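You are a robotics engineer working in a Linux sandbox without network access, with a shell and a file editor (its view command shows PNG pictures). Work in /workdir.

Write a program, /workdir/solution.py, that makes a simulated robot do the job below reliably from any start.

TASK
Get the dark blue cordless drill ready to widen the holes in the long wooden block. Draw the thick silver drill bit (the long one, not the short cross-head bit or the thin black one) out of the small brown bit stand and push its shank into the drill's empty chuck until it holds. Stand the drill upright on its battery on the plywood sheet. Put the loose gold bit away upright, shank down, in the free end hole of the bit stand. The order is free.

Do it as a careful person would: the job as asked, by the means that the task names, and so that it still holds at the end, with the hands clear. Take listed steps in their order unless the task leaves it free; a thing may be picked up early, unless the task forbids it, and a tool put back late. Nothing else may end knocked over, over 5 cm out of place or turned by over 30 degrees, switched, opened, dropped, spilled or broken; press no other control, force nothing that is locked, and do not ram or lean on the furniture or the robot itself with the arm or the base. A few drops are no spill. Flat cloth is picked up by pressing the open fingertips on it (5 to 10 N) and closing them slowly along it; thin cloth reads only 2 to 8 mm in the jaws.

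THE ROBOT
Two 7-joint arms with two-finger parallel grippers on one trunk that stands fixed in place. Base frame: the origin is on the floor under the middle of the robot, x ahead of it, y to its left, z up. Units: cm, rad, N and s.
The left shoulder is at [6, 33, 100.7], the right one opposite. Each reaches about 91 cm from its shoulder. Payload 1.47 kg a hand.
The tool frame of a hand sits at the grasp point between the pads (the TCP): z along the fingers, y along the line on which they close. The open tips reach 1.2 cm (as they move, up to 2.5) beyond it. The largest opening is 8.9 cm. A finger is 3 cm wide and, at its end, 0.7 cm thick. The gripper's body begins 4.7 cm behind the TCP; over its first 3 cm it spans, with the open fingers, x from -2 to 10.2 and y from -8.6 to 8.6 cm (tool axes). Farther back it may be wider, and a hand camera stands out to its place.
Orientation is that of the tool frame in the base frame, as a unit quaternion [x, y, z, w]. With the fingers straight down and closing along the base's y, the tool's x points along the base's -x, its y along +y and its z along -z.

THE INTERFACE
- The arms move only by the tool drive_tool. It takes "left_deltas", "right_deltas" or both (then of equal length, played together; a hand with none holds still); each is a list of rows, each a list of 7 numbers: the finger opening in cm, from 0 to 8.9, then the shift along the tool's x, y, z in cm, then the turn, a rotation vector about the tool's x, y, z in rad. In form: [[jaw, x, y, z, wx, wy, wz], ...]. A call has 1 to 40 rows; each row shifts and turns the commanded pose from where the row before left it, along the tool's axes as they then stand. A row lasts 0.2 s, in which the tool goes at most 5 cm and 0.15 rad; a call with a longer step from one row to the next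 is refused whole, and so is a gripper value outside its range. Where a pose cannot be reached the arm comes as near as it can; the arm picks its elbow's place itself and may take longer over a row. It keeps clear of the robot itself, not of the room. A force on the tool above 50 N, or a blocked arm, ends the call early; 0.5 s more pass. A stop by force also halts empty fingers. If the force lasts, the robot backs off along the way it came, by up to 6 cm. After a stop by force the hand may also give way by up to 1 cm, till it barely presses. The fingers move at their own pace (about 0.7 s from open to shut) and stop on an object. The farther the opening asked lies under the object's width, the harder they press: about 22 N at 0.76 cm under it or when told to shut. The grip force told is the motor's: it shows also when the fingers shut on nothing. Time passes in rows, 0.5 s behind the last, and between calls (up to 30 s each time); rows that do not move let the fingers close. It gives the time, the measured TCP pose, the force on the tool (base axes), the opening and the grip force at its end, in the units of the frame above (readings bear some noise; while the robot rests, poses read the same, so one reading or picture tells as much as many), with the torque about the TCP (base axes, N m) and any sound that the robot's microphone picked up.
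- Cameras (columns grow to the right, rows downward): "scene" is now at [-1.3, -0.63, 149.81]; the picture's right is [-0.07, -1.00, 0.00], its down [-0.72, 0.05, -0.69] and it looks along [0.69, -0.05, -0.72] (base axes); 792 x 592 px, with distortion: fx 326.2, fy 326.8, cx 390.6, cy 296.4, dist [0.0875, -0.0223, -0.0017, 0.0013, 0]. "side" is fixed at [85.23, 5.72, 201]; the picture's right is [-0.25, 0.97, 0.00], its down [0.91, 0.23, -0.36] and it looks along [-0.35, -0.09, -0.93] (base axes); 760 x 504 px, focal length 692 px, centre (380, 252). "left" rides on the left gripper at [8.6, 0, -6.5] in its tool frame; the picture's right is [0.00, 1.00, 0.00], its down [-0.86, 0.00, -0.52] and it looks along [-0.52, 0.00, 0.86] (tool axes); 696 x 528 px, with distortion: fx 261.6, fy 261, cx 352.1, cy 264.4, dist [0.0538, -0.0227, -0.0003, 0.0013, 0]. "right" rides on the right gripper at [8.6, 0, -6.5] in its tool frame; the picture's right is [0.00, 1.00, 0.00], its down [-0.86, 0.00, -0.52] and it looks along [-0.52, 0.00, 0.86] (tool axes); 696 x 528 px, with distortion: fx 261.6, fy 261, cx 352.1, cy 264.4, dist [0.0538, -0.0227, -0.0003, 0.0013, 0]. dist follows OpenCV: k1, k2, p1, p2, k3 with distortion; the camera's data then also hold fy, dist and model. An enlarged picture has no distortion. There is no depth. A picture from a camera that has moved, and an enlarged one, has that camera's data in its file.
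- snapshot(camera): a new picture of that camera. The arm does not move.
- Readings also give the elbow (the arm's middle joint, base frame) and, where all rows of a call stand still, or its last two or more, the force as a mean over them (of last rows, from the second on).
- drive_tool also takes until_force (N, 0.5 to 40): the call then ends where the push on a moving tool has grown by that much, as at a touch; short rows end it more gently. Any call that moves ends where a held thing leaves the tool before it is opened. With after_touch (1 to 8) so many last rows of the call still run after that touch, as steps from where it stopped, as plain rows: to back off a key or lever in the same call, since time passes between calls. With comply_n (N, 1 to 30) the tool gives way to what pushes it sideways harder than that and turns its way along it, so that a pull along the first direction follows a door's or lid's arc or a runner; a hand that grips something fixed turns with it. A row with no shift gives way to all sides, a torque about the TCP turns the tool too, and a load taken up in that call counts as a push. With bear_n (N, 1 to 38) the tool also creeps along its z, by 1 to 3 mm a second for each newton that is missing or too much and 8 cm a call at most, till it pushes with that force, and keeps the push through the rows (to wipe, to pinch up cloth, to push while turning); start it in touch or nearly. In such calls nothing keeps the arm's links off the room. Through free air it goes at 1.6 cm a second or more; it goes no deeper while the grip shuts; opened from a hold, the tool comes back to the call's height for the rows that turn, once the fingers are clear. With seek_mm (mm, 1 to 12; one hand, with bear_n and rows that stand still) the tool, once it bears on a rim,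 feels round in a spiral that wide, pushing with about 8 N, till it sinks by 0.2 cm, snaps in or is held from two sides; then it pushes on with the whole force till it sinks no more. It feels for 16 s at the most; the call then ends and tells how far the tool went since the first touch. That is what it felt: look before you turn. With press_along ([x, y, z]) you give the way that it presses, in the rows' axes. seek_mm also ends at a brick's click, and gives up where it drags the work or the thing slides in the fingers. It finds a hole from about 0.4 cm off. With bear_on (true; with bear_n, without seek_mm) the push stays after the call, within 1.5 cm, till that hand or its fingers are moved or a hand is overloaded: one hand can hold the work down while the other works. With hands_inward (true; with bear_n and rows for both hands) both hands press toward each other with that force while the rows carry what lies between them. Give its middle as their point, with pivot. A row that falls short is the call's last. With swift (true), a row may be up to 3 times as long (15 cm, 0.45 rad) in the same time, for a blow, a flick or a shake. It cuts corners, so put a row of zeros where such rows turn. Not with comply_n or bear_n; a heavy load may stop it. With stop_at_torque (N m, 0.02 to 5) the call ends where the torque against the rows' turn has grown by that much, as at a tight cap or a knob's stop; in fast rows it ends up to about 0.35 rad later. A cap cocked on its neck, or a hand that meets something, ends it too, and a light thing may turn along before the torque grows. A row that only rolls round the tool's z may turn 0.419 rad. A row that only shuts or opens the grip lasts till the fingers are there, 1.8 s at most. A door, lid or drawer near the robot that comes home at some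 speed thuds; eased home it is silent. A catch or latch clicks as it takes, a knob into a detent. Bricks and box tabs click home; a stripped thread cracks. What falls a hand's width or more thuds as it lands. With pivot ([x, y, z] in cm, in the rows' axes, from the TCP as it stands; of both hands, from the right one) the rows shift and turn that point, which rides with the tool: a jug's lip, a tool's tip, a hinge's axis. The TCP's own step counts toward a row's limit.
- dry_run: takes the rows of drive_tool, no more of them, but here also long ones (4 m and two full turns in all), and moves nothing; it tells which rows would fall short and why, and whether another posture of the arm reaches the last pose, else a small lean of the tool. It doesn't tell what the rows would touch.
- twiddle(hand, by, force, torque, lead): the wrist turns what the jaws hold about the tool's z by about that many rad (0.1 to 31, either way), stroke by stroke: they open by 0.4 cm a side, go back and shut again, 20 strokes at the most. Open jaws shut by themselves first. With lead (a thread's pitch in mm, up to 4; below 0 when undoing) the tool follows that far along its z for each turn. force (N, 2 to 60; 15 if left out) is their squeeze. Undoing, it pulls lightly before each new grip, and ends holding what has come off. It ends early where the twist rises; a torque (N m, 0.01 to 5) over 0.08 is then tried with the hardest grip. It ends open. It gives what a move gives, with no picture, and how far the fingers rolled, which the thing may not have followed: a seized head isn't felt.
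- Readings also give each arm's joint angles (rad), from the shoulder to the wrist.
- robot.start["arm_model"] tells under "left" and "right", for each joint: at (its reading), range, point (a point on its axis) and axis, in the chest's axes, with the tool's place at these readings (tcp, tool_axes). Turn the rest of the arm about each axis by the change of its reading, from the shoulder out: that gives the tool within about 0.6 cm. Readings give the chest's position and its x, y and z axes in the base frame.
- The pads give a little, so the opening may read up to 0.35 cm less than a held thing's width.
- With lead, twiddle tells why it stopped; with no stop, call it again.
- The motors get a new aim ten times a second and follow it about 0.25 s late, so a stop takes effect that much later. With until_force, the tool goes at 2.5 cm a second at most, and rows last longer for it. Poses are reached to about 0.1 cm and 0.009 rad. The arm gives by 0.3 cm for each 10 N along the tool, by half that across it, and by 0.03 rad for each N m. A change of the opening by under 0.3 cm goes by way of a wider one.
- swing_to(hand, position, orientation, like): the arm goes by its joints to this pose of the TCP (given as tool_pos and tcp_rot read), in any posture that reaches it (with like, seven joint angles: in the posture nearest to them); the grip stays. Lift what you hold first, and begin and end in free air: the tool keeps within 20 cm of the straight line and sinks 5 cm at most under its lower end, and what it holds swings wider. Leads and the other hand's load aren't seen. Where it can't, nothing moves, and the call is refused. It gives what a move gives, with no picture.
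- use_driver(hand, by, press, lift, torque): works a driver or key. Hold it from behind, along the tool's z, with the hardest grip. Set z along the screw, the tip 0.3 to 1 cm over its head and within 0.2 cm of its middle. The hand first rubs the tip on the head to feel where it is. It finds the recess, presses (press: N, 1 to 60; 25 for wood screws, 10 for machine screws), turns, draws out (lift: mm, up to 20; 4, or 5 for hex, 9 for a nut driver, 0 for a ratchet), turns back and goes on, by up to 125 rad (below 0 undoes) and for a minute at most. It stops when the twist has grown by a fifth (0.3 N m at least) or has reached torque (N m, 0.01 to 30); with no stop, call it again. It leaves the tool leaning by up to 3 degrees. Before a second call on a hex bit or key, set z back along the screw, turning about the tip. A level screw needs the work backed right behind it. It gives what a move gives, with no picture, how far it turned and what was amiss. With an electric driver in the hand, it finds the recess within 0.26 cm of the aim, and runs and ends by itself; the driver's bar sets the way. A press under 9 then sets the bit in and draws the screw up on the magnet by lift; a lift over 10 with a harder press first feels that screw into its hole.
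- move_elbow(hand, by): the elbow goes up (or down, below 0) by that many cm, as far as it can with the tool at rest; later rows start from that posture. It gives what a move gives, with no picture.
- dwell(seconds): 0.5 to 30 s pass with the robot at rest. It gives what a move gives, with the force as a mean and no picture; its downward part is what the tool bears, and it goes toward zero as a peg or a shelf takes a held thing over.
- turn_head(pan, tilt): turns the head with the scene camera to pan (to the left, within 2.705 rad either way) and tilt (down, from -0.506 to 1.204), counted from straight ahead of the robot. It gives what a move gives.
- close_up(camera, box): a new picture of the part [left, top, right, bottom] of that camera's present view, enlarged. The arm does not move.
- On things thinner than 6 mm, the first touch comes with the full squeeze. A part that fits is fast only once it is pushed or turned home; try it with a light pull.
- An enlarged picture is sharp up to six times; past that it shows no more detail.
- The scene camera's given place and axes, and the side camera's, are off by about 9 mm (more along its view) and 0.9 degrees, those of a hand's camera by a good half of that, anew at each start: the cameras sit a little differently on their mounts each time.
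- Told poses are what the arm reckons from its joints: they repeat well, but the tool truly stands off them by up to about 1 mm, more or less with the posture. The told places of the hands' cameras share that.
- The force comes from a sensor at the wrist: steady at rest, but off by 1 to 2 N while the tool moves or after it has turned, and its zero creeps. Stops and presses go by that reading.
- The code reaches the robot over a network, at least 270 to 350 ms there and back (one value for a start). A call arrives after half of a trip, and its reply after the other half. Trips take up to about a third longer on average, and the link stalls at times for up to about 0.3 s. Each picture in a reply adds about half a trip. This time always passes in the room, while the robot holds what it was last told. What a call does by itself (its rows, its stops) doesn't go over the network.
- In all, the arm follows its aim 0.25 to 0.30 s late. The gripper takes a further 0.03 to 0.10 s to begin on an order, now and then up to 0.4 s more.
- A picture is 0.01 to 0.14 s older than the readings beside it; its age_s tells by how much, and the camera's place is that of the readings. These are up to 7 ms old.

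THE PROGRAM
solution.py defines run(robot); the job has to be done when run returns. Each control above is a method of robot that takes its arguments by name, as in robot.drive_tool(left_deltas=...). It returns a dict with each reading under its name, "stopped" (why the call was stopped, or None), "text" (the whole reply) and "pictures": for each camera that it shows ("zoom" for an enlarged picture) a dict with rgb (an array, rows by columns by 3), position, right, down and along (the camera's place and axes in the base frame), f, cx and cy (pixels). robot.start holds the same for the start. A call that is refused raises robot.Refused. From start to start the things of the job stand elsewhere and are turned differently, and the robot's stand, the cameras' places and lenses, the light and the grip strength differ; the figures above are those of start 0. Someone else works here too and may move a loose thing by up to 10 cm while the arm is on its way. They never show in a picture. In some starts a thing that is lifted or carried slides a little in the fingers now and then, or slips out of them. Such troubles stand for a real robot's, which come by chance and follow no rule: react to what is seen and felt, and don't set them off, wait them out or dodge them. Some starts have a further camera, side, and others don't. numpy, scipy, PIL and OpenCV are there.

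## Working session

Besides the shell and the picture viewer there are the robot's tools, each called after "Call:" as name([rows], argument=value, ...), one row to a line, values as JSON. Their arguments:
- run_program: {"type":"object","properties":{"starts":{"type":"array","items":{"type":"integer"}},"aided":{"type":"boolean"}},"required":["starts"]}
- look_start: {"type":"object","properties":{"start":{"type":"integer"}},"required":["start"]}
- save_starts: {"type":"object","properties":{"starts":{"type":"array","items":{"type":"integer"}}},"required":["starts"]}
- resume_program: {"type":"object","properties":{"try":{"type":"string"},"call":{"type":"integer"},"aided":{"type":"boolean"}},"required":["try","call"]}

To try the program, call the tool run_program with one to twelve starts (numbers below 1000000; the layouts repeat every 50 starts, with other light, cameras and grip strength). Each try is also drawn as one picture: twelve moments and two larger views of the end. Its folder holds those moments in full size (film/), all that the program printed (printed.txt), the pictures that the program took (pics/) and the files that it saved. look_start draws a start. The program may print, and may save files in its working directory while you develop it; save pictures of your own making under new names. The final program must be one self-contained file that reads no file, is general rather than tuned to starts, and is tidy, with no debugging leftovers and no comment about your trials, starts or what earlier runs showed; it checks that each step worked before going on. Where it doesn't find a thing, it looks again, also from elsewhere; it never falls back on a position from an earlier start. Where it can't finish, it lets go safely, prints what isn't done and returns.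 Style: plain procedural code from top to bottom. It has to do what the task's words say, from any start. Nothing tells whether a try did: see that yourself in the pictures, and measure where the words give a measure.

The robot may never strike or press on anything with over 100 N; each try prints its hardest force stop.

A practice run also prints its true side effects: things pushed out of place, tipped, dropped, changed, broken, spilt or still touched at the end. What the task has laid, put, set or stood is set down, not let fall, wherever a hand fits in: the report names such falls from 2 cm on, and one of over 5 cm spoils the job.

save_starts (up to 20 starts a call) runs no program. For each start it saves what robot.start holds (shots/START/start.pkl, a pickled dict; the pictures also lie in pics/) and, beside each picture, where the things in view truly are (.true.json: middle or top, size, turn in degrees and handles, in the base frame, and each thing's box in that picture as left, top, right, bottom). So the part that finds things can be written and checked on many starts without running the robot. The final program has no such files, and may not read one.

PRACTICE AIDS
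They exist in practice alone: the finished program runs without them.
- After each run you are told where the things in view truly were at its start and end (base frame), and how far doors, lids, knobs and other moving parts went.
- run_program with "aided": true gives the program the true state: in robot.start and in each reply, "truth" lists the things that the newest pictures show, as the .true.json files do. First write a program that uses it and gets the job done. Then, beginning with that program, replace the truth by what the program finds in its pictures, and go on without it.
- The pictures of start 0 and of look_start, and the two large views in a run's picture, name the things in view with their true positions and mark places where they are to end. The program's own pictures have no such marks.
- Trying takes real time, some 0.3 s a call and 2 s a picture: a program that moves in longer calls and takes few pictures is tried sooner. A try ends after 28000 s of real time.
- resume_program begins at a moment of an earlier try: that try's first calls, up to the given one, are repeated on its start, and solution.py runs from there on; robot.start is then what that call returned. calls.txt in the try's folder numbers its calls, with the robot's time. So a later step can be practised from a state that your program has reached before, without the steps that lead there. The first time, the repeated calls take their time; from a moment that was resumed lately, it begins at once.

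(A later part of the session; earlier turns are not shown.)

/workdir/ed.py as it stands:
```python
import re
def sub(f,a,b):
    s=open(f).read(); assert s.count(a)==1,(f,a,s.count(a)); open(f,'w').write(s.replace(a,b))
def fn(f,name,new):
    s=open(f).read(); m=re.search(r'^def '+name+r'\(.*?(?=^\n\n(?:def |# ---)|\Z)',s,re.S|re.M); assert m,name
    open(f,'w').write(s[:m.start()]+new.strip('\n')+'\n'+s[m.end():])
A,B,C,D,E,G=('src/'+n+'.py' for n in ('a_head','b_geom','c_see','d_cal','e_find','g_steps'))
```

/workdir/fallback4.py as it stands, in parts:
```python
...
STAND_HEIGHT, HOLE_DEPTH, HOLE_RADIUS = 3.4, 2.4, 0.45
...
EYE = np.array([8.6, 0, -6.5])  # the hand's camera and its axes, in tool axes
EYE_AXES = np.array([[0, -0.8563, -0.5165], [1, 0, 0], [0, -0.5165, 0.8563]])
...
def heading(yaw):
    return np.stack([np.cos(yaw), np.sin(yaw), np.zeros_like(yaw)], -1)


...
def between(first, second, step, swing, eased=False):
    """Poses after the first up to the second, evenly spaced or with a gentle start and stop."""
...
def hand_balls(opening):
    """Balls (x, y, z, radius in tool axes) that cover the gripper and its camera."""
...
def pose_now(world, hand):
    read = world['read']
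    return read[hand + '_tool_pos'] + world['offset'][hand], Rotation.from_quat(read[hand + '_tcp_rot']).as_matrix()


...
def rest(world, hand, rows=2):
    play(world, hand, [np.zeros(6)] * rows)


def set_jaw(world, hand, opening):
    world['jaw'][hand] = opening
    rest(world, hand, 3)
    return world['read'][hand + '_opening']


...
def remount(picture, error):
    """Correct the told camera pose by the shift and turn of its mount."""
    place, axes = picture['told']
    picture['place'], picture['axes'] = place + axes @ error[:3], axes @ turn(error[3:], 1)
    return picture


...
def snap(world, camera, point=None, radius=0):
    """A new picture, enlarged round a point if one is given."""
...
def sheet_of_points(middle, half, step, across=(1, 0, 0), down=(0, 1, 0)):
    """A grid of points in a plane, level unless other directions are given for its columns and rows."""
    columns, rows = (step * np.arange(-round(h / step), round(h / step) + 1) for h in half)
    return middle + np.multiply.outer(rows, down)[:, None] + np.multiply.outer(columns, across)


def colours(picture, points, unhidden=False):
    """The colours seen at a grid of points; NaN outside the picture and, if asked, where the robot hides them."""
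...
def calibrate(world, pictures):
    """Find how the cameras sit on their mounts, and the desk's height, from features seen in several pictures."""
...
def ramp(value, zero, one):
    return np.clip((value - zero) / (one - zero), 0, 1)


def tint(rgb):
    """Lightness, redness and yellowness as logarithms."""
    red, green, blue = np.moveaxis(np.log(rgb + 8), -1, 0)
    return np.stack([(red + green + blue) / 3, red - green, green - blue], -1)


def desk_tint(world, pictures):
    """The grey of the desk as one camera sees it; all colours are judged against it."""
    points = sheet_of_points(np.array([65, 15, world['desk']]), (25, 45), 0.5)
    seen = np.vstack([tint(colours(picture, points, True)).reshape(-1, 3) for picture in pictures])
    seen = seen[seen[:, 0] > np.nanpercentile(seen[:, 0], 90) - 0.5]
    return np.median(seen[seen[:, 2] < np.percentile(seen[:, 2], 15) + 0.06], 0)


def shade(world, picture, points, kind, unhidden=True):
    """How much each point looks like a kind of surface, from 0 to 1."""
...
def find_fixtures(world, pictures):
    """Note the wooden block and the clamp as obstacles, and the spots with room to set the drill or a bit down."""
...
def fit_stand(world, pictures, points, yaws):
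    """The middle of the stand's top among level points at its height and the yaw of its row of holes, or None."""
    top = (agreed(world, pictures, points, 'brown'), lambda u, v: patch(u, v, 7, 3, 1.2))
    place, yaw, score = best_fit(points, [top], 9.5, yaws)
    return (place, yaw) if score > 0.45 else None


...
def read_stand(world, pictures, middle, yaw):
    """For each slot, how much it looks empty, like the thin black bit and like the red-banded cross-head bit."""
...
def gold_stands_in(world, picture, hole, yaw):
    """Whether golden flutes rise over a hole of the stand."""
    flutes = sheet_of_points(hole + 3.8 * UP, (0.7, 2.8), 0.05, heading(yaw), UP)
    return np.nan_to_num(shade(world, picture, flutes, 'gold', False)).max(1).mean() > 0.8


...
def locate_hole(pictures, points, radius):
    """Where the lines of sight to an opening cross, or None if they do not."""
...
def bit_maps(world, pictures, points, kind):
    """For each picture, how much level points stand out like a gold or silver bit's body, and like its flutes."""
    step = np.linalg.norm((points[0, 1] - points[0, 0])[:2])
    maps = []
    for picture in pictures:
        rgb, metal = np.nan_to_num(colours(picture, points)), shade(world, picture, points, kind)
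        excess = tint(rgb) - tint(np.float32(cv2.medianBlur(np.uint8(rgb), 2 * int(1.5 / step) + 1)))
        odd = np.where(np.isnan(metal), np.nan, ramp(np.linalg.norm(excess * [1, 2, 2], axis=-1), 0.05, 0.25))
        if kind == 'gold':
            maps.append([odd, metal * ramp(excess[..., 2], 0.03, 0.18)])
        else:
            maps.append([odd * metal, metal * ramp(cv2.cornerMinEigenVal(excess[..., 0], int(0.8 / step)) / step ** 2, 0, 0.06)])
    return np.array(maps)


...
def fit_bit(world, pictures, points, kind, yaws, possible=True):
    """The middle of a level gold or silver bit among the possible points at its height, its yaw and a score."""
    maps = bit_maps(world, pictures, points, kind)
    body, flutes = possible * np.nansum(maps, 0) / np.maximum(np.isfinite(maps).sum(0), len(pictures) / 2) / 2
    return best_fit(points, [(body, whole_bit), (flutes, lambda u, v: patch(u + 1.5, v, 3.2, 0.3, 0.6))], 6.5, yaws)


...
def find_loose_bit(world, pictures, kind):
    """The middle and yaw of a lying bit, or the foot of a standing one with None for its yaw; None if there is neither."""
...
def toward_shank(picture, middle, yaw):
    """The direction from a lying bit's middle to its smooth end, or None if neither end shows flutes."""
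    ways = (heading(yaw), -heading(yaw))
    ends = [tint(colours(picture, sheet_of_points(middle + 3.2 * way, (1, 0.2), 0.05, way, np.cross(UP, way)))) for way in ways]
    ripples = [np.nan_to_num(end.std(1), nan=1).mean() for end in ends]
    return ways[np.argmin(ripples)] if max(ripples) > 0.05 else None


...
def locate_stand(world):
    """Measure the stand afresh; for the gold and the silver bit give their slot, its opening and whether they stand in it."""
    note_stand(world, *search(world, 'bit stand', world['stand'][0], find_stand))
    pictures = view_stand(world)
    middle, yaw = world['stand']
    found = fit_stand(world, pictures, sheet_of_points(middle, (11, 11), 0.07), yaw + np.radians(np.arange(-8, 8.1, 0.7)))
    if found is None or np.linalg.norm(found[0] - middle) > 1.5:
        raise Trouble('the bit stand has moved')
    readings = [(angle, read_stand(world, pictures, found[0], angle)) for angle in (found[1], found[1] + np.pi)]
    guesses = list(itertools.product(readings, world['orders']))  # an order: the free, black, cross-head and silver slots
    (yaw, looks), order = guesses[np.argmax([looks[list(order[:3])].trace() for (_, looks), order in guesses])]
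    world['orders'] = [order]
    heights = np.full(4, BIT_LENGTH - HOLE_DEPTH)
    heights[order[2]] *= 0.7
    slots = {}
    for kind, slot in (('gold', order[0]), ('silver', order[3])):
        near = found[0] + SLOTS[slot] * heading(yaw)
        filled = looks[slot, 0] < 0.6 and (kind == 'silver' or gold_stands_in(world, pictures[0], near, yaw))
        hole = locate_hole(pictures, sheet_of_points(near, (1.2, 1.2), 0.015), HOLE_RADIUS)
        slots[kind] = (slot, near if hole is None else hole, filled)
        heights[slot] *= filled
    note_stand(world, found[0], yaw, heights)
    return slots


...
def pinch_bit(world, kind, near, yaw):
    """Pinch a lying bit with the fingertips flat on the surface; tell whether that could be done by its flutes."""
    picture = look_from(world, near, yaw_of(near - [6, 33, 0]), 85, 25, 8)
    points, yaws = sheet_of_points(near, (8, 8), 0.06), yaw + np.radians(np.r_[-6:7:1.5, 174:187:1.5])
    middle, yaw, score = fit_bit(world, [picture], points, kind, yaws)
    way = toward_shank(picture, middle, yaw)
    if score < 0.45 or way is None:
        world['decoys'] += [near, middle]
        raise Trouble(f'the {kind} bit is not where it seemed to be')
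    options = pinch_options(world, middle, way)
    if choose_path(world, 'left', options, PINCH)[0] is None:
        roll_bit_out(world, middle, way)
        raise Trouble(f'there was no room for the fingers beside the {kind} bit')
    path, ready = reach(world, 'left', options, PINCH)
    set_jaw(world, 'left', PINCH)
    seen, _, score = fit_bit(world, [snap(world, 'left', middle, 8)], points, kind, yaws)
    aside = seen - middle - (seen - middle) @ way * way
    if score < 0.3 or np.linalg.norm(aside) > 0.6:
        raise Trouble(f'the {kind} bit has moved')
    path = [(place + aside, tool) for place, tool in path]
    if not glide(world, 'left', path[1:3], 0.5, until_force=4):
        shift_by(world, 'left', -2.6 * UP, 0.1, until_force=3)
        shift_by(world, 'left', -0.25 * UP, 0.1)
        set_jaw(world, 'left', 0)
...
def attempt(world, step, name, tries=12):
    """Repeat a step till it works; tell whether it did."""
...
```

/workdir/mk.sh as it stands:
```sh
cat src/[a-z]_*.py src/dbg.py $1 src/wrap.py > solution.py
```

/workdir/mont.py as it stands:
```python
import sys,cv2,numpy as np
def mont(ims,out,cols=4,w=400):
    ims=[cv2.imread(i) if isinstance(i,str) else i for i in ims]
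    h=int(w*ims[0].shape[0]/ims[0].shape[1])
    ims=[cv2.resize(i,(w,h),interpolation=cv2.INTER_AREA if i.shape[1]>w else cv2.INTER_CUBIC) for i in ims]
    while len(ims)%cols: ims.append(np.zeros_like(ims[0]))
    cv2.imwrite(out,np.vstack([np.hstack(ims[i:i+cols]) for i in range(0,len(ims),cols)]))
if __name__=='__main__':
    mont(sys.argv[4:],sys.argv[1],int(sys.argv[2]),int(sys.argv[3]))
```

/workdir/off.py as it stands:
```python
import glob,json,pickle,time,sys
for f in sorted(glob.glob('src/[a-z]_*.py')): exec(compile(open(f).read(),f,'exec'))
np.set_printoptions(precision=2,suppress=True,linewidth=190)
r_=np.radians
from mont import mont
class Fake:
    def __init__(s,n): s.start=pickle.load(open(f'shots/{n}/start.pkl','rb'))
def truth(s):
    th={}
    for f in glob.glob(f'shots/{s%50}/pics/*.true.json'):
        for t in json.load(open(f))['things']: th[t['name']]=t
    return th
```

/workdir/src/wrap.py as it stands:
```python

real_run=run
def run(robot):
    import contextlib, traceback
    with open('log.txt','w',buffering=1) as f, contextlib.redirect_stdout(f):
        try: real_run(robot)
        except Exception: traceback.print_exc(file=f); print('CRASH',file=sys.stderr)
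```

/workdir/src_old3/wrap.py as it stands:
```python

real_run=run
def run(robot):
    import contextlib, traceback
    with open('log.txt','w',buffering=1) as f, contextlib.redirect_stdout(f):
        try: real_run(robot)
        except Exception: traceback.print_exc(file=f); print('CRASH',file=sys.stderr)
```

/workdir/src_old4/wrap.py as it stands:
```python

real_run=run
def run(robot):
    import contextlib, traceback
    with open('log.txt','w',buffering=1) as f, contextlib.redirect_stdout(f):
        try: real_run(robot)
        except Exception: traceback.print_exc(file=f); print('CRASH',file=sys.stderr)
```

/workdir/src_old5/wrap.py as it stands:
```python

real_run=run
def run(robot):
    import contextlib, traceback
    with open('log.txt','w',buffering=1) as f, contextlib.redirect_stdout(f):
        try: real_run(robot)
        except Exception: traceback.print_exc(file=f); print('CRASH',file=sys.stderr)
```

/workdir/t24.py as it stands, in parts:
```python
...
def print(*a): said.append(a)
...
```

View /workdir/v/m.png

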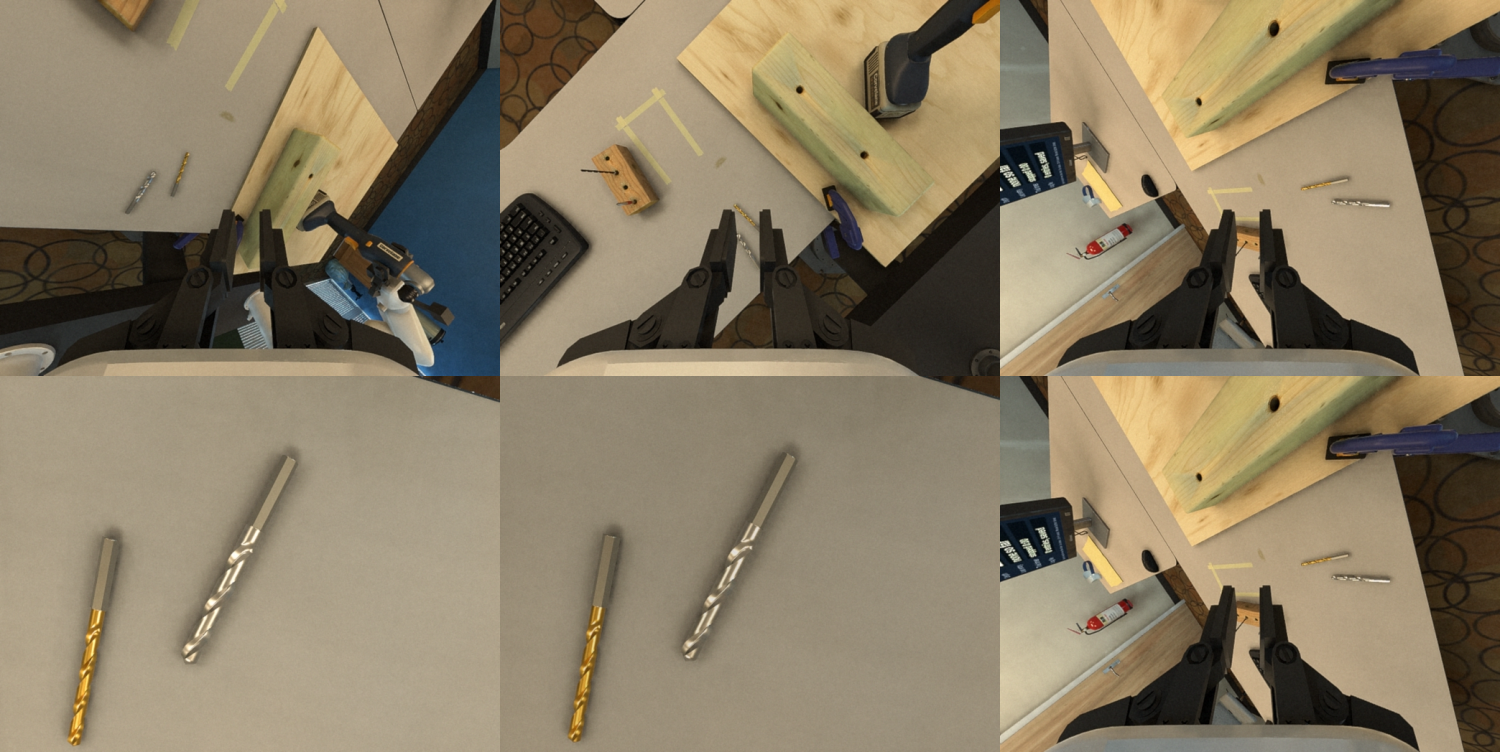

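```bash
cd /workdir && cat > t35.py <<'EOF'
exec(open('off.py').read())
import os
def load(w,path,opening=8.9):
    camera='scene' if 'scene' in path else 'left'
    j=json.load(open(path+'.json')); rgb=cv2.imread(path+'.png')[...,::-1].copy()
    if j['position'][0]<3 and j['position'][2]>145 and abs(j['position'][1])<3: camera='scene'
    lens = np.array([[j['f'], 0, j['cx'] - 0.5], [0, j.get('fy', j['f']), j['cy'] - 0.5], [0, 0, 1]])
    axes = Rotation.from_matrix(np.column_stack([j['right'], j['down'], j['along']])).as_matrix()
    pl=np.array(j['position']); tool=axes@EYE_AXES.T; b=hand_balls(opening); b[:,:3]=pl-tool@EYE+b[:,:3]@tool.T
    p={'camera':camera,'rgb':rgb,'told':(pl,axes),'lens':lens,'dist':np.array(j.get('dist',np.zeros(5)),float),'balls':b if camera=='left' else np.array([[0,0,-100,1.]]),'pose':(pl-tool@EYE,tool)}
    return remount(p,w['mount'][camera])
def world_of(run):
    f=f'runs/{run}/world.pkl'
    if os.path.exists(f): return pickle.load(open(f,'rb'))
    w={'mount':{c:np.zeros(6) for c in('left','scene')},'desk':75.,'boxes':{},'decoys':[]}
    names=[n[:-4] for n in sorted(glob.glob(f'runs/{run}/pics/0[0-5]?_*.png')) if '000_' not in n and 'zoom' not in n]
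    ps=[load(w,n) for n in names]; calibrate(w,ps)
    w['grey']={'left': desk_tint(w, ps[:-1]), 'scene': desk_tint(w, ps[-1:])}; find_fixtures(w,ps)
    pickle.dump(w,open(f,'wb')); return w
if __name__=='__main__':
    w=world_of('061_start221'); P='runs/061_start221/pics/'
    near,yaw=find_loose_bit(w,[load(w,P+f'{n}_zoom',1.6) for n in(189,192,196)],'silver'); print(near,yaw)
    ims=[]
    for n in (199,276):
        p=load(w,P+f'{n}_zoom',1.6)
        points, yaws = sheet_of_points(near, (8, 8), 0.06), yaw + np.radians(np.r_[-6:7:1.5, 174:187:1.5])
        m,y,s=fit_bit(w,[p],points,'silver',yaws); print(m,y,s,toward_shank(p,m,y))
        ims+= [np.uint8(np.nan_to_num(colours(p,points)))[...,::-1]]+[cv2.cvtColor(np.uint8(255*np.nan_to_num(x)),cv2.COLOR_GRAY2BGR) for x in bit_maps(w,[p],points,'silver')[0]]
    mont(ims,'v/m.png',6,250)
EOF
python3 t35.py
```

```text
block [57.6  -8.   85.03] 0.0 1.4666809
clamp [41.6   1.2  80.93] 150.0 0.70213145
ply 306 [ 49.   -39.    76.13] [ 68.   -24.    76.13]
[49.58 20.26 75.28] 2.8797932657906435
ends [0.08 0.01]
[49.76 20.08 75.28] 6.073745796940266 0.42665052 [-0.98  0.21 -0.  ]
ends [0.08 0.02]
[49.64 20.14 75.28] 6.073745796940266 0.40382552 [-0.98  0.21 -0.  ]
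```

View /workdir/v/m.png

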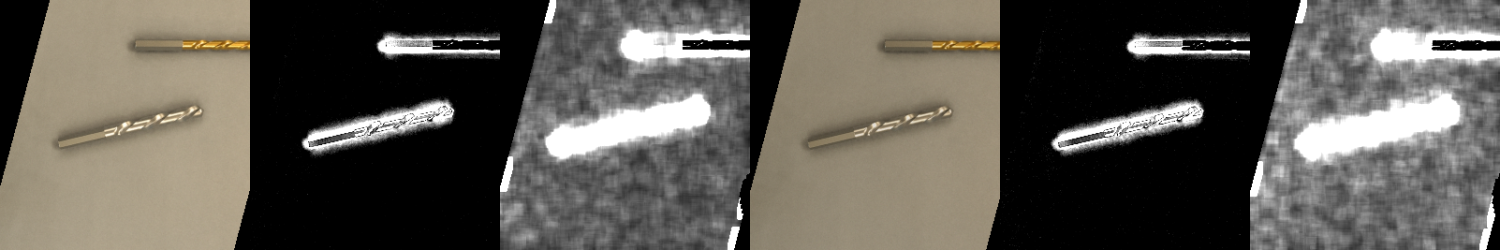

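```bash
cd /workdir && cat > t36.py <<'EOF'
from t35 import *
import t35
def mk(blur,top):
  def bit_maps(world, pictures, points, kind):
    step = np.linalg.norm((points[0, 1] - points[0, 0])[:2])
    maps = []
    for picture in pictures:
        rgb, metal = np.nan_to_num(colours(picture, points)), shade(world, picture, points, kind)
        excess = tint(rgb) - tint(np.float32(cv2.medianBlur(np.uint8(rgb), 2 * int(1.5 / step) + 1)))
        odd = np.where(np.isnan(metal), np.nan, ramp(np.linalg.norm(excess * [1, 2, 2], axis=-1), 0.05, 0.25))
        g=excess[..., 0]
        if blur: g=cv2.GaussianBlur(g,None,blur/step)
        maps.append([odd * metal, metal * ramp(cv2.cornerMinEigenVal(g, int(0.8 / step)) / step ** top[0], 0, top[1])])
    return np.array(maps)
  return bit_maps
w=world_of('061_start221'); P='runs/061_start221/pics/'
cases=[('221',w,load(w,P+f'{n}_zoom',1.6),np.array([49.58,20.26,75.28]),2.88) for n in(199,276)]
for f in sorted(glob.glob('runs/0*/log.txt')):
    t=open(f).read()
    if 'pick_up_bit<stow_bit<fit' in t or 'Trouble in fitting the silver' in t or 'silver' in t and 'op 0.7' in ''.join(l for l in t.split('\n') if 'set_jaw<pinch_bit' in l):
        for k in sorted(glob.glob(f[:-7]+'k*lying.pkl'))[:3]:
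            ww,a=pickle.load(open(k,'rb'))
            if len(a)==3 and 'grey' in ww and isinstance(a[0],dict): cases.append((k[5:-10],ww,*a))
ims=[]
for name,ww,p,near,yaw in cases:
    points, yaws = sheet_of_points(near, (8, 8), 0.06), yaw + np.radians(np.r_[-6:7:1.5, 174:187:1.5]); out=[]
    for v in ((0,(2,0.06)),(0.07,(2,0.06)),(0,(0,0.002))):
        t35.bit_maps=mk(*v); m,y,s=fit_bit(ww,[p],points,'silver',yaws); out.append(f'{m[:2]} {np.degrees(y)%360:.0f} {s:.2f}')
    print(name,*out,sep=' | ')
    ims+= [np.uint8(np.nan_to_num(colours(p,points)))[...,::-1],cv2.cvtColor(np.uint8(255*np.nan_to_num(t35.bit_maps(ww,[p],points,'silver')[0,1])),cv2.COLOR_GRAY2BGR)]
mont(ims[:32],'v/m.png',8,170)
EOF
python3 t36.py; ls runs/061_start208/pics | grep png | sed -n 45,72p | tr '\n' ' '; sed -n 185,232p runs/061_start208/calls.txt | awk '{printf "%s %s %s;", $1,$2,substr($4,1,4)}'
```

```text
221 | [49.76 20.08] 348 0.43 | [49.52 20.14] 167 0.54 | [49.88 20.08] 168 0.58
221 | [49.88 20.08] 168 0.40 | [49.52 20.14] 167 0.55 | [49.82 20.14] 168 0.57
037_start29/k05 | [54.44  9.64] 178 0.62 | [54.38  9.64] 178 0.62 | [52.22  2.44] 170 0.58
037_start29/k08 | [47.66  1.24] 265 0.50 | [47.66  1.06] 85 0.53 | [47.72  1.12] 85 0.60
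037_start29/k09 | [46.04  8.26] 300 0.52 | [45.98  8.38] 118 0.55 | [46.16  8.26] 118 0.57
037_start30/k05 | [78.86 -3.68] 0 0.58 | [81.74 -3.56] 176 0.40 | [81.68 -3.56] 176 0.39
037_start30/k08 | [62.84 -3.68] 1 0.50 | [69.08 -3.62] 360 0.49 | [65.84 -3.14] 349 0.48
037_start30/k11 | [46.16 22.3 ] 285 0.63 | [47.18 18.28] 105 0.48 | [47.12 18.46] 105 0.42
037_start31/k07 | [58.28  6.34] 186 0.51 | [54.38  9.64] 177 0.49 | [54.38  9.7 ] 177 0.46
037_start32/k05 | [44.6 23.5] 232 0.71 | [44.66 23.56] 232 0.56 | [44.66 23.62] 232 0.45
037_start32/k08 | [45.5  24.64] 52 0.69 | [44.78 23.74] 230 0.55 | [44.78 23.74] 232 0.44
037_start32/k11 | [45.5  24.64] 52 0.71 | [44.78 23.74] 230 0.54 | [45.26 24.34] 52 0.45
041_start74/k08 | [49.22 20.44] 183 0.33 | [49.16 19.54] 177 0.47 | [49.16 19.6 ] 177 0.45
041_start74/k10 | [57.5  22.72] 178 0.38 | [57.32 22.78] 178 0.46 | [57.38 22.84] 178 0.43
212_zoom.png 216_zoom.png 219_zoom.png 222_zoom.png 228_zoom.png 243_left.png 244_zoom.png 246_left.png 247_zoom.png 259_zoom.png 263_zoom.png 266_zoom.png 270_zoom.png 276_zoom.png 279_zoom.png 282_zoom.png 285_zoom.png 289_zoom.png 295_zoom.png 298_zoom.png 301_zoom.png 304_zoom.png 310_left.png 312_left.png 319_left.png 320_zoom.png 322_left.png 323_zoom.png 185 400.7 swin;186 401.9 driv;187 402.3 clos;188 406.8 swin;189 408.5 swin;190 408.9 dry_;191 410.6 driv;192 411.0 clos;193 418.5 driv;194 421.8 driv;195 423.4 driv;196 425.1 driv;197 425.6 dry_;198 426.2 dry_;199 426.6 dry_;200 427.2 dry_;201 433.9 driv;202 434.5 dry_;203 434.9 dry_;204 437.9 driv;205 439.1 driv;206 439.6 snap;207 440.1 clos;208 441.7 driv;209 442.0 snap;210 442.6 clos;211 449.0 driv;212 457.9 driv;213 460.4 driv;214 466.3 driv;215 468.1 driv;216 469.6 driv;217 472.8 driv;218 475.9 swin;219 477.9 swin;220 479.1 driv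;221 479.5 clos;222 482.1 swin;223 483.4 driv;224 483.8 clos;225 486.8 swin;226 488.0 driv;227 488.4 clos;228 492.5 swin;229 495.9 swin;230 497.0 driv;231 497.4 clos;232 501.6 swin;
```

View /workdir/v/m.png

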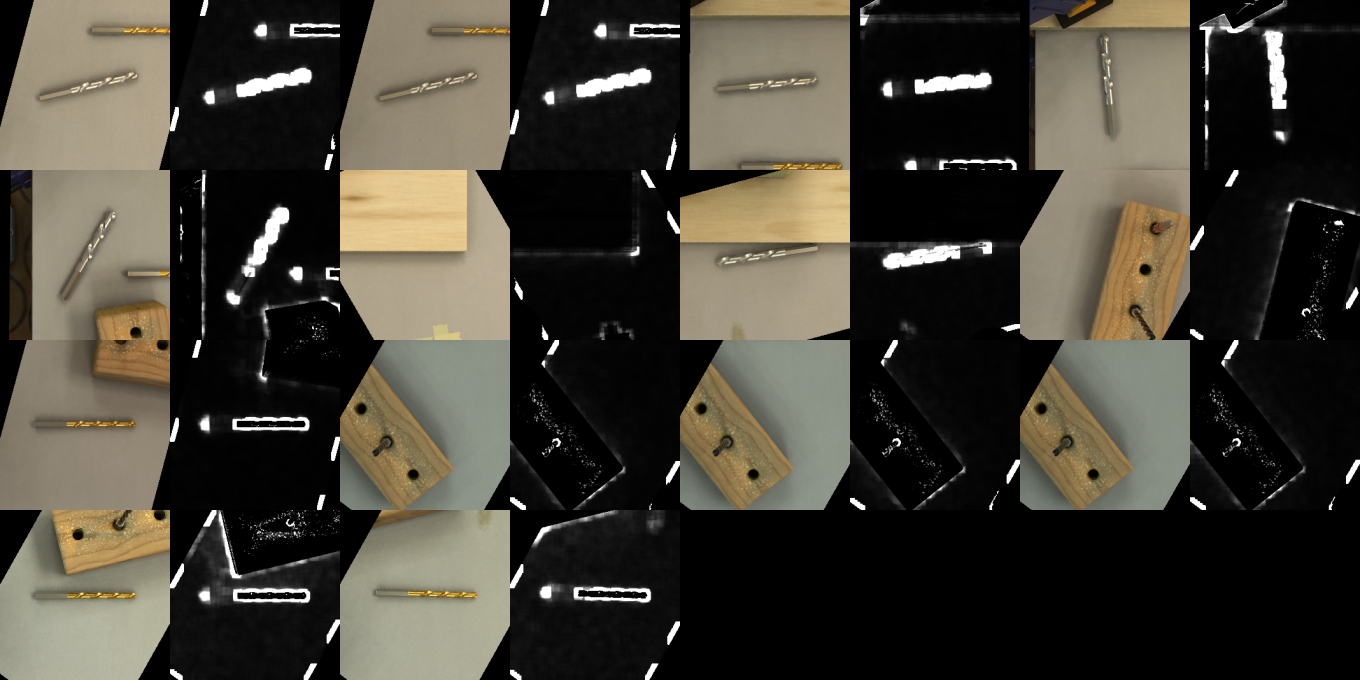

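```bash
cd /workdir && python3 - <<'EOF'
exec(open('ed.py').read())
sub(E,"int(0.8 / step)) / step ** 2, 0, 0.06)","int(0.8 / step)), 0, 0.002)")
sub(G,"""    middle, yaw, score = fit_bit(world, [picture], points, kind, yaws)
""","""    lane = abs((points - near) @ heading(yaw + np.pi / 2)) < 3
    middle, yaw, score = fit_bit(world, [picture], points, kind, yaws, lane)
""")
sub(G,"if score < 0.45 or way is None:","if score < 0.35 or way is None:")
sub(G,"fit_bit(world, [snap(world, 'left', middle, 8)], points, kind, yaws)","fit_bit(world, [snap(world, 'left', middle, 8)], points, kind, yaws, lane)")
EOF
cat > t37.py <<'EOF'
src=open('t36.py').read().split('ims=[]')[0]; exec(src)
for name,ww,p,near,yaw in cases:
    points, yaws = sheet_of_points(near, (8, 8), 0.06), yaw + np.radians(np.r_[-6:7:1.5, 174:187:1.5])
    lane = abs((points - near) @ heading(yaw + np.pi / 2)) < 3
    m,y,s=fit_bit(ww,[p],points,'silver',yaws,lane); print(name,m[:2],round(np.degrees(y)%360),round(s,2),end=' '); toward_shank(p,m,y)
EOF
python3 t37.py; p=runs/061_start208/pics; python3 mont.py v/m.png 3 480 $p/247_zoom.png $p/270_zoom.png $p/276_zoom.png $p/289_zoom.png $p/312_left.png $(ls $p/*zoom.png | tail -2 | head -1)
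```

```text
221 [49.88 20.08] 168 0.58 ends [0.01 0.09]
221 [49.82 20.14] 168 0.57 ends [0.02 0.09]
037_start29/k05 [52.22  2.44] 170 0.58 ends [0.02 0.1 ]
037_start29/k08 [47.72  1.12] 85 0.6 ends [0.01 0.08]
037_start29/k09 [46.16  8.26] 118 0.57 ends [0.01 0.08]
037_start30/k05 [81.68 -3.56] 176 0.39 ends [0.01 0.03]
037_start30/k08 [65.84 -3.14] 349 0.48 ends [0.08 0.1 ]
037_start30/k11 [47.12 18.46] 105 0.42 ends [0.01 0.02]
037_start31/k07 [54.38  9.7 ] 177 0.46 ends [0.01 0.01]
037_start32/k05 [48.86 16.78] 49 0.38 ends [0.01 0.01]
037_start32/k08 [50.36 18.7 ] 233 0.37 ends [0.01 0.02]
037_start32/k11 [48.8  16.72] 49 0.37 ends [0.01 0.01]
041_start74/k08 [49.16 19.6 ] 177 0.45 ends [0.02 0.03]
041_start74/k10 [57.38 22.84] 178 0.43 ends [0.02 0.02]
```

View /workdir/v/m.png

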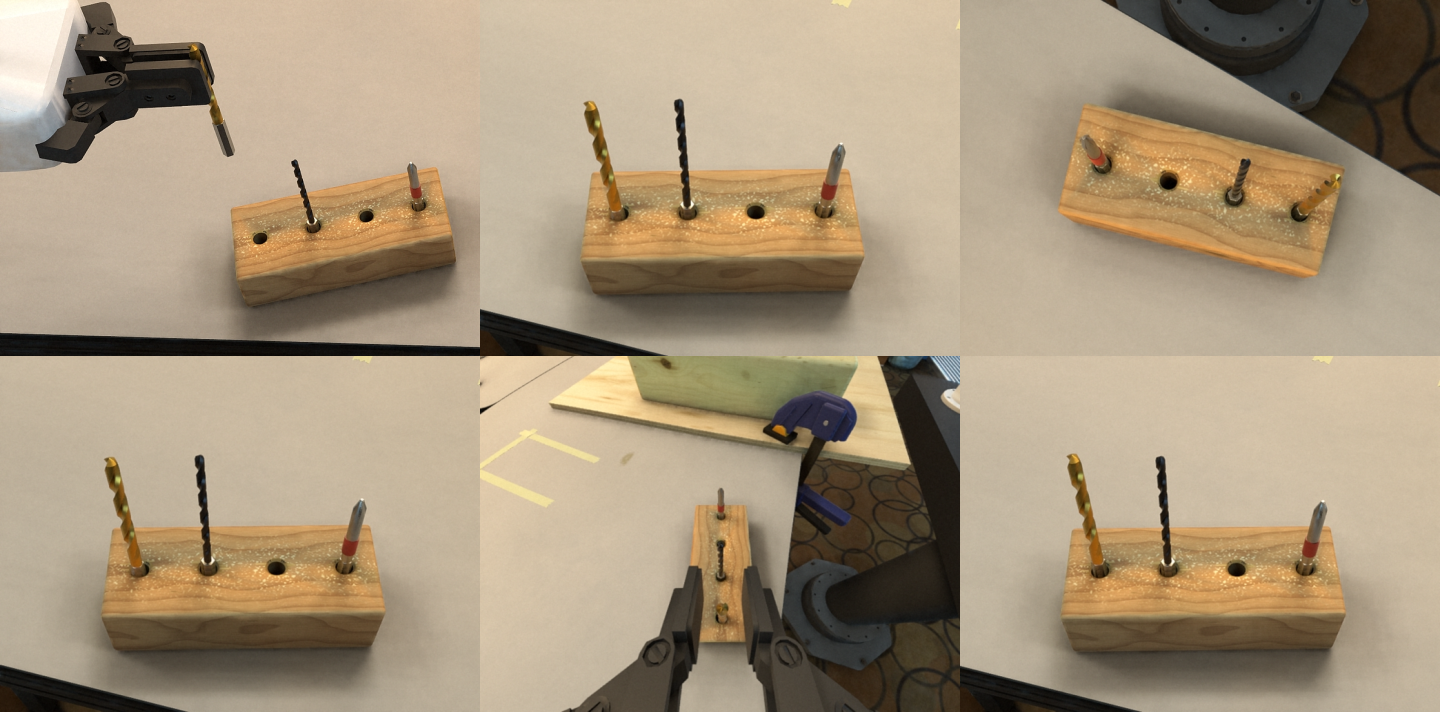

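```bash
cd /workdir && cat > t38.py <<'EOF'
from t35 import *
import re
w=world_of('061_start208'); P='runs/061_start208/pics/'
for a,b in((270,276),(289,295)):
    ps=[load(w,P+f'{n}_zoom',1.6) for n in(a,b)]
    mid=np.array([46.7,24.6,w['desk']+3.4])-5.25*heading(r_(106))
    m,y=fit_stand(w,ps,sheet_of_points(mid,(11,11),0.07),r_(106+np.arange(-8,8.1,0.7)))
    read_stand(w,ps,m,y); gold_stands_in(w,ps[0],m+5.25*heading(y),y); locate_hole(ps, sheet_of_points(m+5.25*heading(y), (1.2, 1.2), 0.015), HOLE_RADIUS)
v=[];g=[]
for f in glob.glob('runs/0[3-5]*/log.txt'):
    L=[l for l in open(f) if l.startswith('slots [[')][::2]
    for l in L: v+=[float(x) for x in re.findall(r'[\d.]+',l)]
    g+=[float(l.split()[2]) for l in open(f) if l.startswith('gold in')]
print(np.histogram(v,np.r_[0:1.01:0.05])[0]); print(np.sort(g)[:12])
EOF
python3 t38.py
```

```text
block [ 57.6  -13.2   85.17] 0.0 1.3995156
clamp [41.2  -4.   81.07] 150.0 0.6924622
ply 278 [ 49.   -43.    76.27] [ 68.   -29.    76.27]
stand [48.5  19.48 78.47] 106.4 0.64040697
slots [[0.72 0.45 0.91 0.34]
 [0.61 1.   0.   0.11]
 [0.   0.   0.   0.62]]
gold in 1.0
hole 0.57949996 [46.7  24.49 78.47]
hole 0.7922607 [46.82 24.5  78.47]
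stand [48.43 19.55 78.47] 106.4 0.6416952
slots [[0.61 0.4  0.99 0.34]
 [0.69 1.   0.   0.14]
 [0.   0.   0.   0.64]]
gold in 1.0
hole 0.59047854 [46.64 24.48 78.47]
hole 0.78580207 [46.82 24.53 78.47]
[142 194 158 117  91  74  30  17   8   7   0   0   0   1   0   0   2   1  24 538]
[1. 1. 1. 1. 1. 1. 1. 1. 1. 1. 1. 1.]
```

```bash
cd /workdir && python3 - <<'EOF'
exec(open('ed.py').read())
sub(G,"filled = looks[slot, 0] < 0.6 and","filled = looks[slot, 0] < 0.78 and")
EOF
cat > x22.py <<'EOF'
attempt.__defaults__=(6,)
_gl=glide; N=[0]
def glide(w,h,path,step=3.0,*a,**o):
    if sys._getframe(1).f_code.co_name=='carry_bit' and N[0]==0:
        N[0]=1; here=pose_now(w,h); ps=between(here,path[0],step,0.12)
        k=int(len(ps)*(0.1+0.8*((w['robot'].start['left_tool_pos'][0]*7.3)%1)))
        _gl(w,h,[ps[k]],step,*a,**o); w['jaw']['left']=2; rest(w,h,3); set_jaw(w,h,0); print('drop at',ps[k][0]); return True
    return _gl(w,h,path,step,*a,**o)
def put_gold_bit_away(w): pass
EOF
sh mk.sh x22.py
```

```text
(no output)
```

Call:
run_program(starts=[271,218,219,220,222,223], aided=true)

```text
start 271: the program ran to its end; ended at 730 s after 391 calls; force stops 0; side effects: bit tipped; picture: runs/062_start271/film.png
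truly, at the start (base frame, cm): drill chuck middle [65.0, 26.0, 106.2], turned to -0.0 degrees (shut 0.0, open 360.0); cordless angle drill middle [65.0, 28.1, 94.4], turned -90.0 degrees; plywood sheet top [62.0, -27.0, 76.2], turned 90.0 degrees; gold drill bit middle [54.8, 15.0, 75.3], turned 90.0 degrees; first bit stand hole top [84.7, 25.9, 76.0], turned -14.0 degrees
truly, at the end (base frame, cm): drill chuck middle [53.2, -25.2, 107.4], turned to 2.0 degrees (shut 0.0, open 360.0); cordless angle drill middle [54.7, -26.5, 95.6], turned 140.0 degrees; plywood sheet top [62.0, -27.0, 76.2], turned 90.0 degrees; gold drill bit middle [54.8, 15.0, 75.3], turned 90.0 degrees; first bit stand hole top [84.7, 25.9, 76.0], turned -14.0 degrees; drill direction switch middle [55.0, -27.4, 97.4], slid to 0.5 (shut -0.5, open 0.5); drill trigger middle [54.4, -26.2, 94.1], slid to -0.0 (shut 0.0, open 0.7)
truly, parts that move: drill chuck turns from 0 (shut) to 360 (open) degrees: -0 at the start, -0 to 2.5 on the way, 2 at the end; drill direction switch slides from -5 (shut) to 5 (open) mm: 5 at the start, 5 to 5 on the way, 5 at the end; drill trigger slides from 0 (shut) to 7 (open) mm: -0 at the start, -0 to -0 on the way, -0 at the end; sleep key slides from 0 (shut) to 2 (open) mm: -0 at the start, -0 to -0 on the way, -0 at the end; mute key slides from 0 (shut) to 2 (open) mm: -0 at the start, -0 to -0 on the way, -0 at the end; zoom key slides from 0 (shut) to 2 (open) mm: -0 at the start, -0 to -0 on the way, -0 at the end; escape key slides from 0 (shut) to 4 (open) mm: -0 at the start, -0 to -0 on the way, -0 at the end; sliding clamp jaw slides from 0 (shut) to 135 (open) mm: 41.7 at the start, 41.7 to 41.7 on the way, 41.7 at the end

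start 218: the program ran to its end; ended at 666 s after 348 calls; force stops 0; side effects: bit tipped; picture: runs/062_start218/film.png
truly, at the start (base frame, cm): drill chuck middle [65.0, 21.0, 106.2], turned to -0.0 degrees (shut 0.0, open 360.0); cordless angle drill middle [65.0, 23.1, 94.4], turned -90.0 degrees; plywood sheet top [62.0, -32.0, 76.2], turned 90.0 degrees; gold drill bit middle [54.8, 10.0, 75.3], turned 90.0 degrees; first bit stand hole top [56.1, 17.3, 76.0], turned -91.0 degrees; bar clamp middle [42.4, -4.5, 68.1], turned 152.0 degrees; wooden block middle [55.6, -14.2, 80.6], turned 90.0 degrees
truly, at the end (base frame, cm): drill chuck middle [53.0, -29.3, 107.4], turned to -0.8 degrees (shut 0.0, open 360.0); cordless angle drill middle [54.5, -30.7, 95.6], turned 137.0 degrees; plywood sheet top [62.0, -32.0, 76.2], turned 90.0 degrees; gold drill bit middle [54.8, 10.0, 75.3], turned 90.0 degrees; first bit stand hole top [56.1, 17.3, 76.0], turned -91.0 degrees; drill direction switch middle [54.8, -31.6, 97.4], slid to 0.5 (shut -0.5, open 0.5); drill trigger middle [54.2, -30.4, 94.1], slid to -0.0 (shut 0.0, open 0.7)
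truly, parts that move: drill chuck turns from 0 (shut) to 360 (open) degrees: -0 at the start, -0.8 to -0 on the way, -0.8 at the end; drill direction switch slides from -5 (shut) to 5 (open) mm: 5 at the start, 5 to 5 on the way, 5 at the end; drill trigger slides from 0 (shut) to 7 (open) mm: -0 at the start, -0 to -0 on the way, -0 at the end; sleep key slides from 0 (shut) to 2 (open) mm: -0 at the start, -0 to -0 on the way, -0 at the end; quieter key slides from 0 (shut) to 2 (open) mm: -0 at the start, -0 to -0 on the way, -0 at the end; louder key slides from 0 (shut) to 2 (open) mm: -0 at the start, -0 to -0 on the way, -0 at the end; mute key slides from 0 (shut) to 2 (open) mm: -0 at the start, -0 to -0 on the way, -0 at the end; zoom key slides from 0 (shut) to 2 (open) mm: -0 at the start, -0 to -0 on the way, -0 at the end

start 219: the program ran to its end; ended at 909 s after 468 calls; force stops 0; side effects: bit tipped; bit on the floor; bit was dropped, not set down; picture: runs/062_start219/film.png
truly, at the start (base frame, cm): drill chuck middle [65.0, 26.0, 106.2], turned to -0.0 degrees (shut 0.0, open 360.0); cordless angle drill middle [65.0, 28.1, 94.4], turned -90.0 degrees; plywood sheet top [62.0, -27.0, 76.2], turned 90.0 degrees; gold drill bit middle [54.8, 15.0, 75.3], turned 90.0 degrees; first bit stand hole top [57.8, 22.5, 76.0], turned 9.0 degrees
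truly, at the end (base frame, cm): drill chuck middle [53.2, -24.3, 107.4], turned to -6.1 degrees (shut 0.0, open 360.0); cordless angle drill middle [54.6, -25.7, 95.6], turned 135.0 degrees; plywood sheet top [62.0, -27.0, 76.2], turned 90.0 degrees; gold drill bit middle [54.8, 15.0, 75.3], turned 90.0 degrees; first bit stand hole top [57.8, 22.5, 76.0], turned 9.0 degrees; drill direction switch middle [54.8, -26.7, 97.4], slid to 0.5 (shut -0.5, open 0.5); drill trigger middle [54.3, -25.4, 94.1], slid to -0.0 (shut 0.0, open 0.7)
truly, parts that move: drill chuck turns from 0 (shut) to 360 (open) degrees: -0 at the start, -6.1 to 7.6 on the way, -6.1 at the end; drill direction switch slides from -5 (shut) to 5 (open) mm: 5 at the start, 5 to 5 on the way, 5 at the end; drill trigger slides from 0 (shut) to 7 (open) mm: -0 at the start, -0 to -0 on the way, -0 at the end; sleep key slides from 0 (shut) to 2 (open) mm: -0 at the start, -0 to -0 on the way, -0 at the end; mute key slides from 0 (shut) to 2 (open) mm: -0 at the start, -0 to -0 on the way, -0 at the end; zoom key slides from 0 (shut) to 2 (open) mm: -0 at the start, -0 to -0 on the way, -0 at the end; escape key slides from 0 (shut) to 4 (open) mm: -0 at the start, -0 to -0 on the way, -0 at the end; quieter key slides from 0 (shut) to 2 (open) mm: -0 at the start, -0 to -0 on the way, -0 at the end

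start 220: the program ran to its end; ended at 1035 s after 466 calls; force stops 0; side effects: none; picture: runs/062_start220/film.png
truly, at the start (base frame, cm): drill chuck middle [65.0, 31.1, 106.2], turned to -0.0 degrees (shut 0.0, open 360.0); cordless angle drill middle [65.0, 33.1, 94.4], turned -90.0 degrees; plywood sheet top [62.0, -22.0, 76.2], turned 90.0 degrees; gold drill bit middle [54.7, 20.0, 75.3], turned 90.0 degrees; first bit stand hole top [67.1, 11.6, 76.0], turned -17.0 degrees
truly, at the end (base frame, cm): drill chuck middle [50.6, -19.5, 107.4], turned to -1.4 degrees (shut 0.0, open 360.0); cordless angle drill middle [52.1, -20.9, 95.6], turned 137.0 degrees; plywood sheet top [62.0, -22.0, 76.2], turned 90.0 degrees; gold drill bit middle [64.0, 24.2, 75.3], turned 84.0 degrees; first bit stand hole top [67.1, 11.6, 76.0], turned -17.0 degrees; thick silver drill bit middle [47.5, -16.5, 107.4], turned 47.0 degrees; drill direction switch middle [52.3, -21.8, 97.4], slid to 0.5 (shut -0.5, open 0.5)
truly, parts that move: drill chuck turns from 0 (shut) to 360 (open) degrees: -0 at the start, -1.5 to -0 on the way, -1.4 at the end; drill direction switch slides from -5 (shut) to 5 (open) mm: 5 at the start, 5 to 5 on the way, 5 at the end; drill trigger slides from 0 (shut) to 7 (open) mm: -0 at the start, -0 to -0 on the way, -0 at the end; sleep key slides from 0 (shut) to 2 (open) mm: -0 at the start, -0 to -0 on the way, -0 at the end; mute key slides from 0 (shut) to 2 (open) mm: -0 at the start, -0 to -0 on the way, -0 at the end; zoom key slides from 0 (shut) to 2 (open) mm: -0 at the start, -0 to -0 on the way, -0 at the end; escape key slides from 0 (shut) to 4 (open) mm: -0 at the start, -0 to -0 on the way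, -0 at the end; sliding clamp jaw slides from 0 (shut) to 135 (open) mm: 41.7 at the start, 41.7 to 41.7 on the way, 41.7 at the end

start 222: the program ran to its end; ended at 354 s after 171 calls; force stops 0; side effects: none; picture: runs/062_start222/film.png
truly, at the start (base frame, cm): drill chuck middle [70.0, 26.1, 106.2], turned to -0.0 degrees (shut 0.0, open 360.0); cordless angle drill middle [70.0, 28.1, 94.4], turned -90.0 degrees; plywood sheet top [67.0, -27.0, 76.2], turned 90.0 degrees; gold drill bit middle [59.7, 15.0, 75.3], turned 90.0 degrees; first bit stand hole top [71.9, 6.4, 76.0], turned -17.0 degrees; wooden block middle [60.7, -9.2, 80.6], turned 90.0 degrees; bar clamp middle [47.4, 0.5, 68.1], turned 152.0 degrees
truly, at the end (base frame, cm): drill chuck middle [54.1, -25.4, 107.4], turned to -0.1 degrees (shut 0.0, open 360.0); cordless angle drill middle [55.7, -26.7, 95.6], turned 140.0 degrees; plywood sheet top [67.0, -27.0, 76.2], turned 90.0 degrees; gold drill bit middle [59.7, 15.0, 75.3], turned 90.0 degrees; first bit stand hole top [71.9, 6.4, 76.0], turned -17.0 degrees; thick silver drill bit middle [50.8, -22.6, 107.4], turned 50.0 degrees; drill direction switch middle [55.9, -27.6, 97.4], slid to 0.5 (shut -0.5, open 0.5); drill trigger middle [55.3, -26.4, 94.1], slid to -0.0 (shut 0.0, open 0.7)
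truly, parts that move: drill chuck turns from 0 (shut) to 360 (open) degrees: -0 at the start, -0.1 to -0 on the way, -0.1 at the end; drill direction switch slides from -5 (shut) to 5 (open) mm: 5 at the start, 5 to 5 on the way, 5 at the end; drill trigger slides from 0 (shut) to 7 (open) mm: -0 at the start, -0 to -0 on the way, -0 at the end; sleep key slides from 0 (shut) to 2 (open) mm: -0 at the start, -0 to -0 on the way, -0 at the end; mute key slides from 0 (shut) to 2 (open) mm: -0 at the start, -0 to -0 on the way, -0 at the end; zoom key slides from 0 (shut) to 2 (open) mm: -0 at the start, -0 to -0 on the way, -0 at the end; escape key slides from 0 (shut) to 4 (open) mm: -0 at the start, -0 to -0 on the way, -0 at the end; quieter key slides from 0 (shut) to 2 (open) mm: -0 at the start, -0 to -0 on the way, -0 at the end

start 223: the program ran to its end; ended at 886 s after 470 calls; force stops 0; side effects: bit tipped; bit on the floor; bit was dropped, not set down; picture: runs/062_start223/film.png
truly, at the start (base frame, cm): drill chuck middle [60.0, 21.0, 106.2], turned to -0.0 degrees (shut 0.0, open 360.0); cordless angle drill middle [60.0, 23.1, 94.4], turned -90.0 degrees; plywood sheet top [57.0, -32.0, 76.2], turned 90.0 degrees; gold drill bit middle [49.8, 10.0, 75.3], turned 90.0 degrees; first bit stand hole top [51.6, 16.3, 76.0], turned -15.0 degrees
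truly, at the end (base frame, cm): drill chuck middle [55.1, -29.4, 107.4], turned to -2.0 degrees (shut 0.0, open 360.0); cordless angle drill middle [56.3, -31.0, 95.6], turned 127.0 degrees; plywood sheet top [57.0, -32.0, 76.2], turned 90.0 degrees; gold drill bit middle [49.8, 8.1, 75.3], turned 93.0 degrees; first bit stand hole top [51.6, 16.3, 76.0], turned -15.0 degrees; drill direction switch middle [56.4, -31.9, 97.4], slid to 0.5 (shut -0.5, open 0.5); drill trigger middle [56.1, -30.7, 94.1], slid to -0.0 (shut 0.0, open 0.7)
truly, parts that move: drill chuck turns from 0 (shut) to 360 (open) degrees: -0 at the start, -2 to -0 on the way, -2 at the end; drill direction switch slides from -5 (shut) to 5 (open) mm: 5 at the start, 5 to 5 on the way, 5 at the end; drill trigger slides from 0 (shut) to 7 (open) mm: -0 at the start, -0 to -0 on the way, -0 at the end; sleep key slides from 0 (shut) to 2 (open) mm: -0 at the start, -0 to -0 on the way, -0 at the end; mute key slides from 0 (shut) to 2 (open) mm: -0 at the start, -0 to -0 on the way, -0 at the end; quieter key slides from 0 (shut) to 2 (open) mm: -0 at the start, -0 to -0 on the way, -0 at the end; louder key slides from 0 (shut) to 2 (open) mm: -0 at the start, -0 to -0 on the way, -0 at the end; escape key slides from 0 (shut) to 4 (open) mm: -0 at the start, -0 to -0 on the way, -0 at the end
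```

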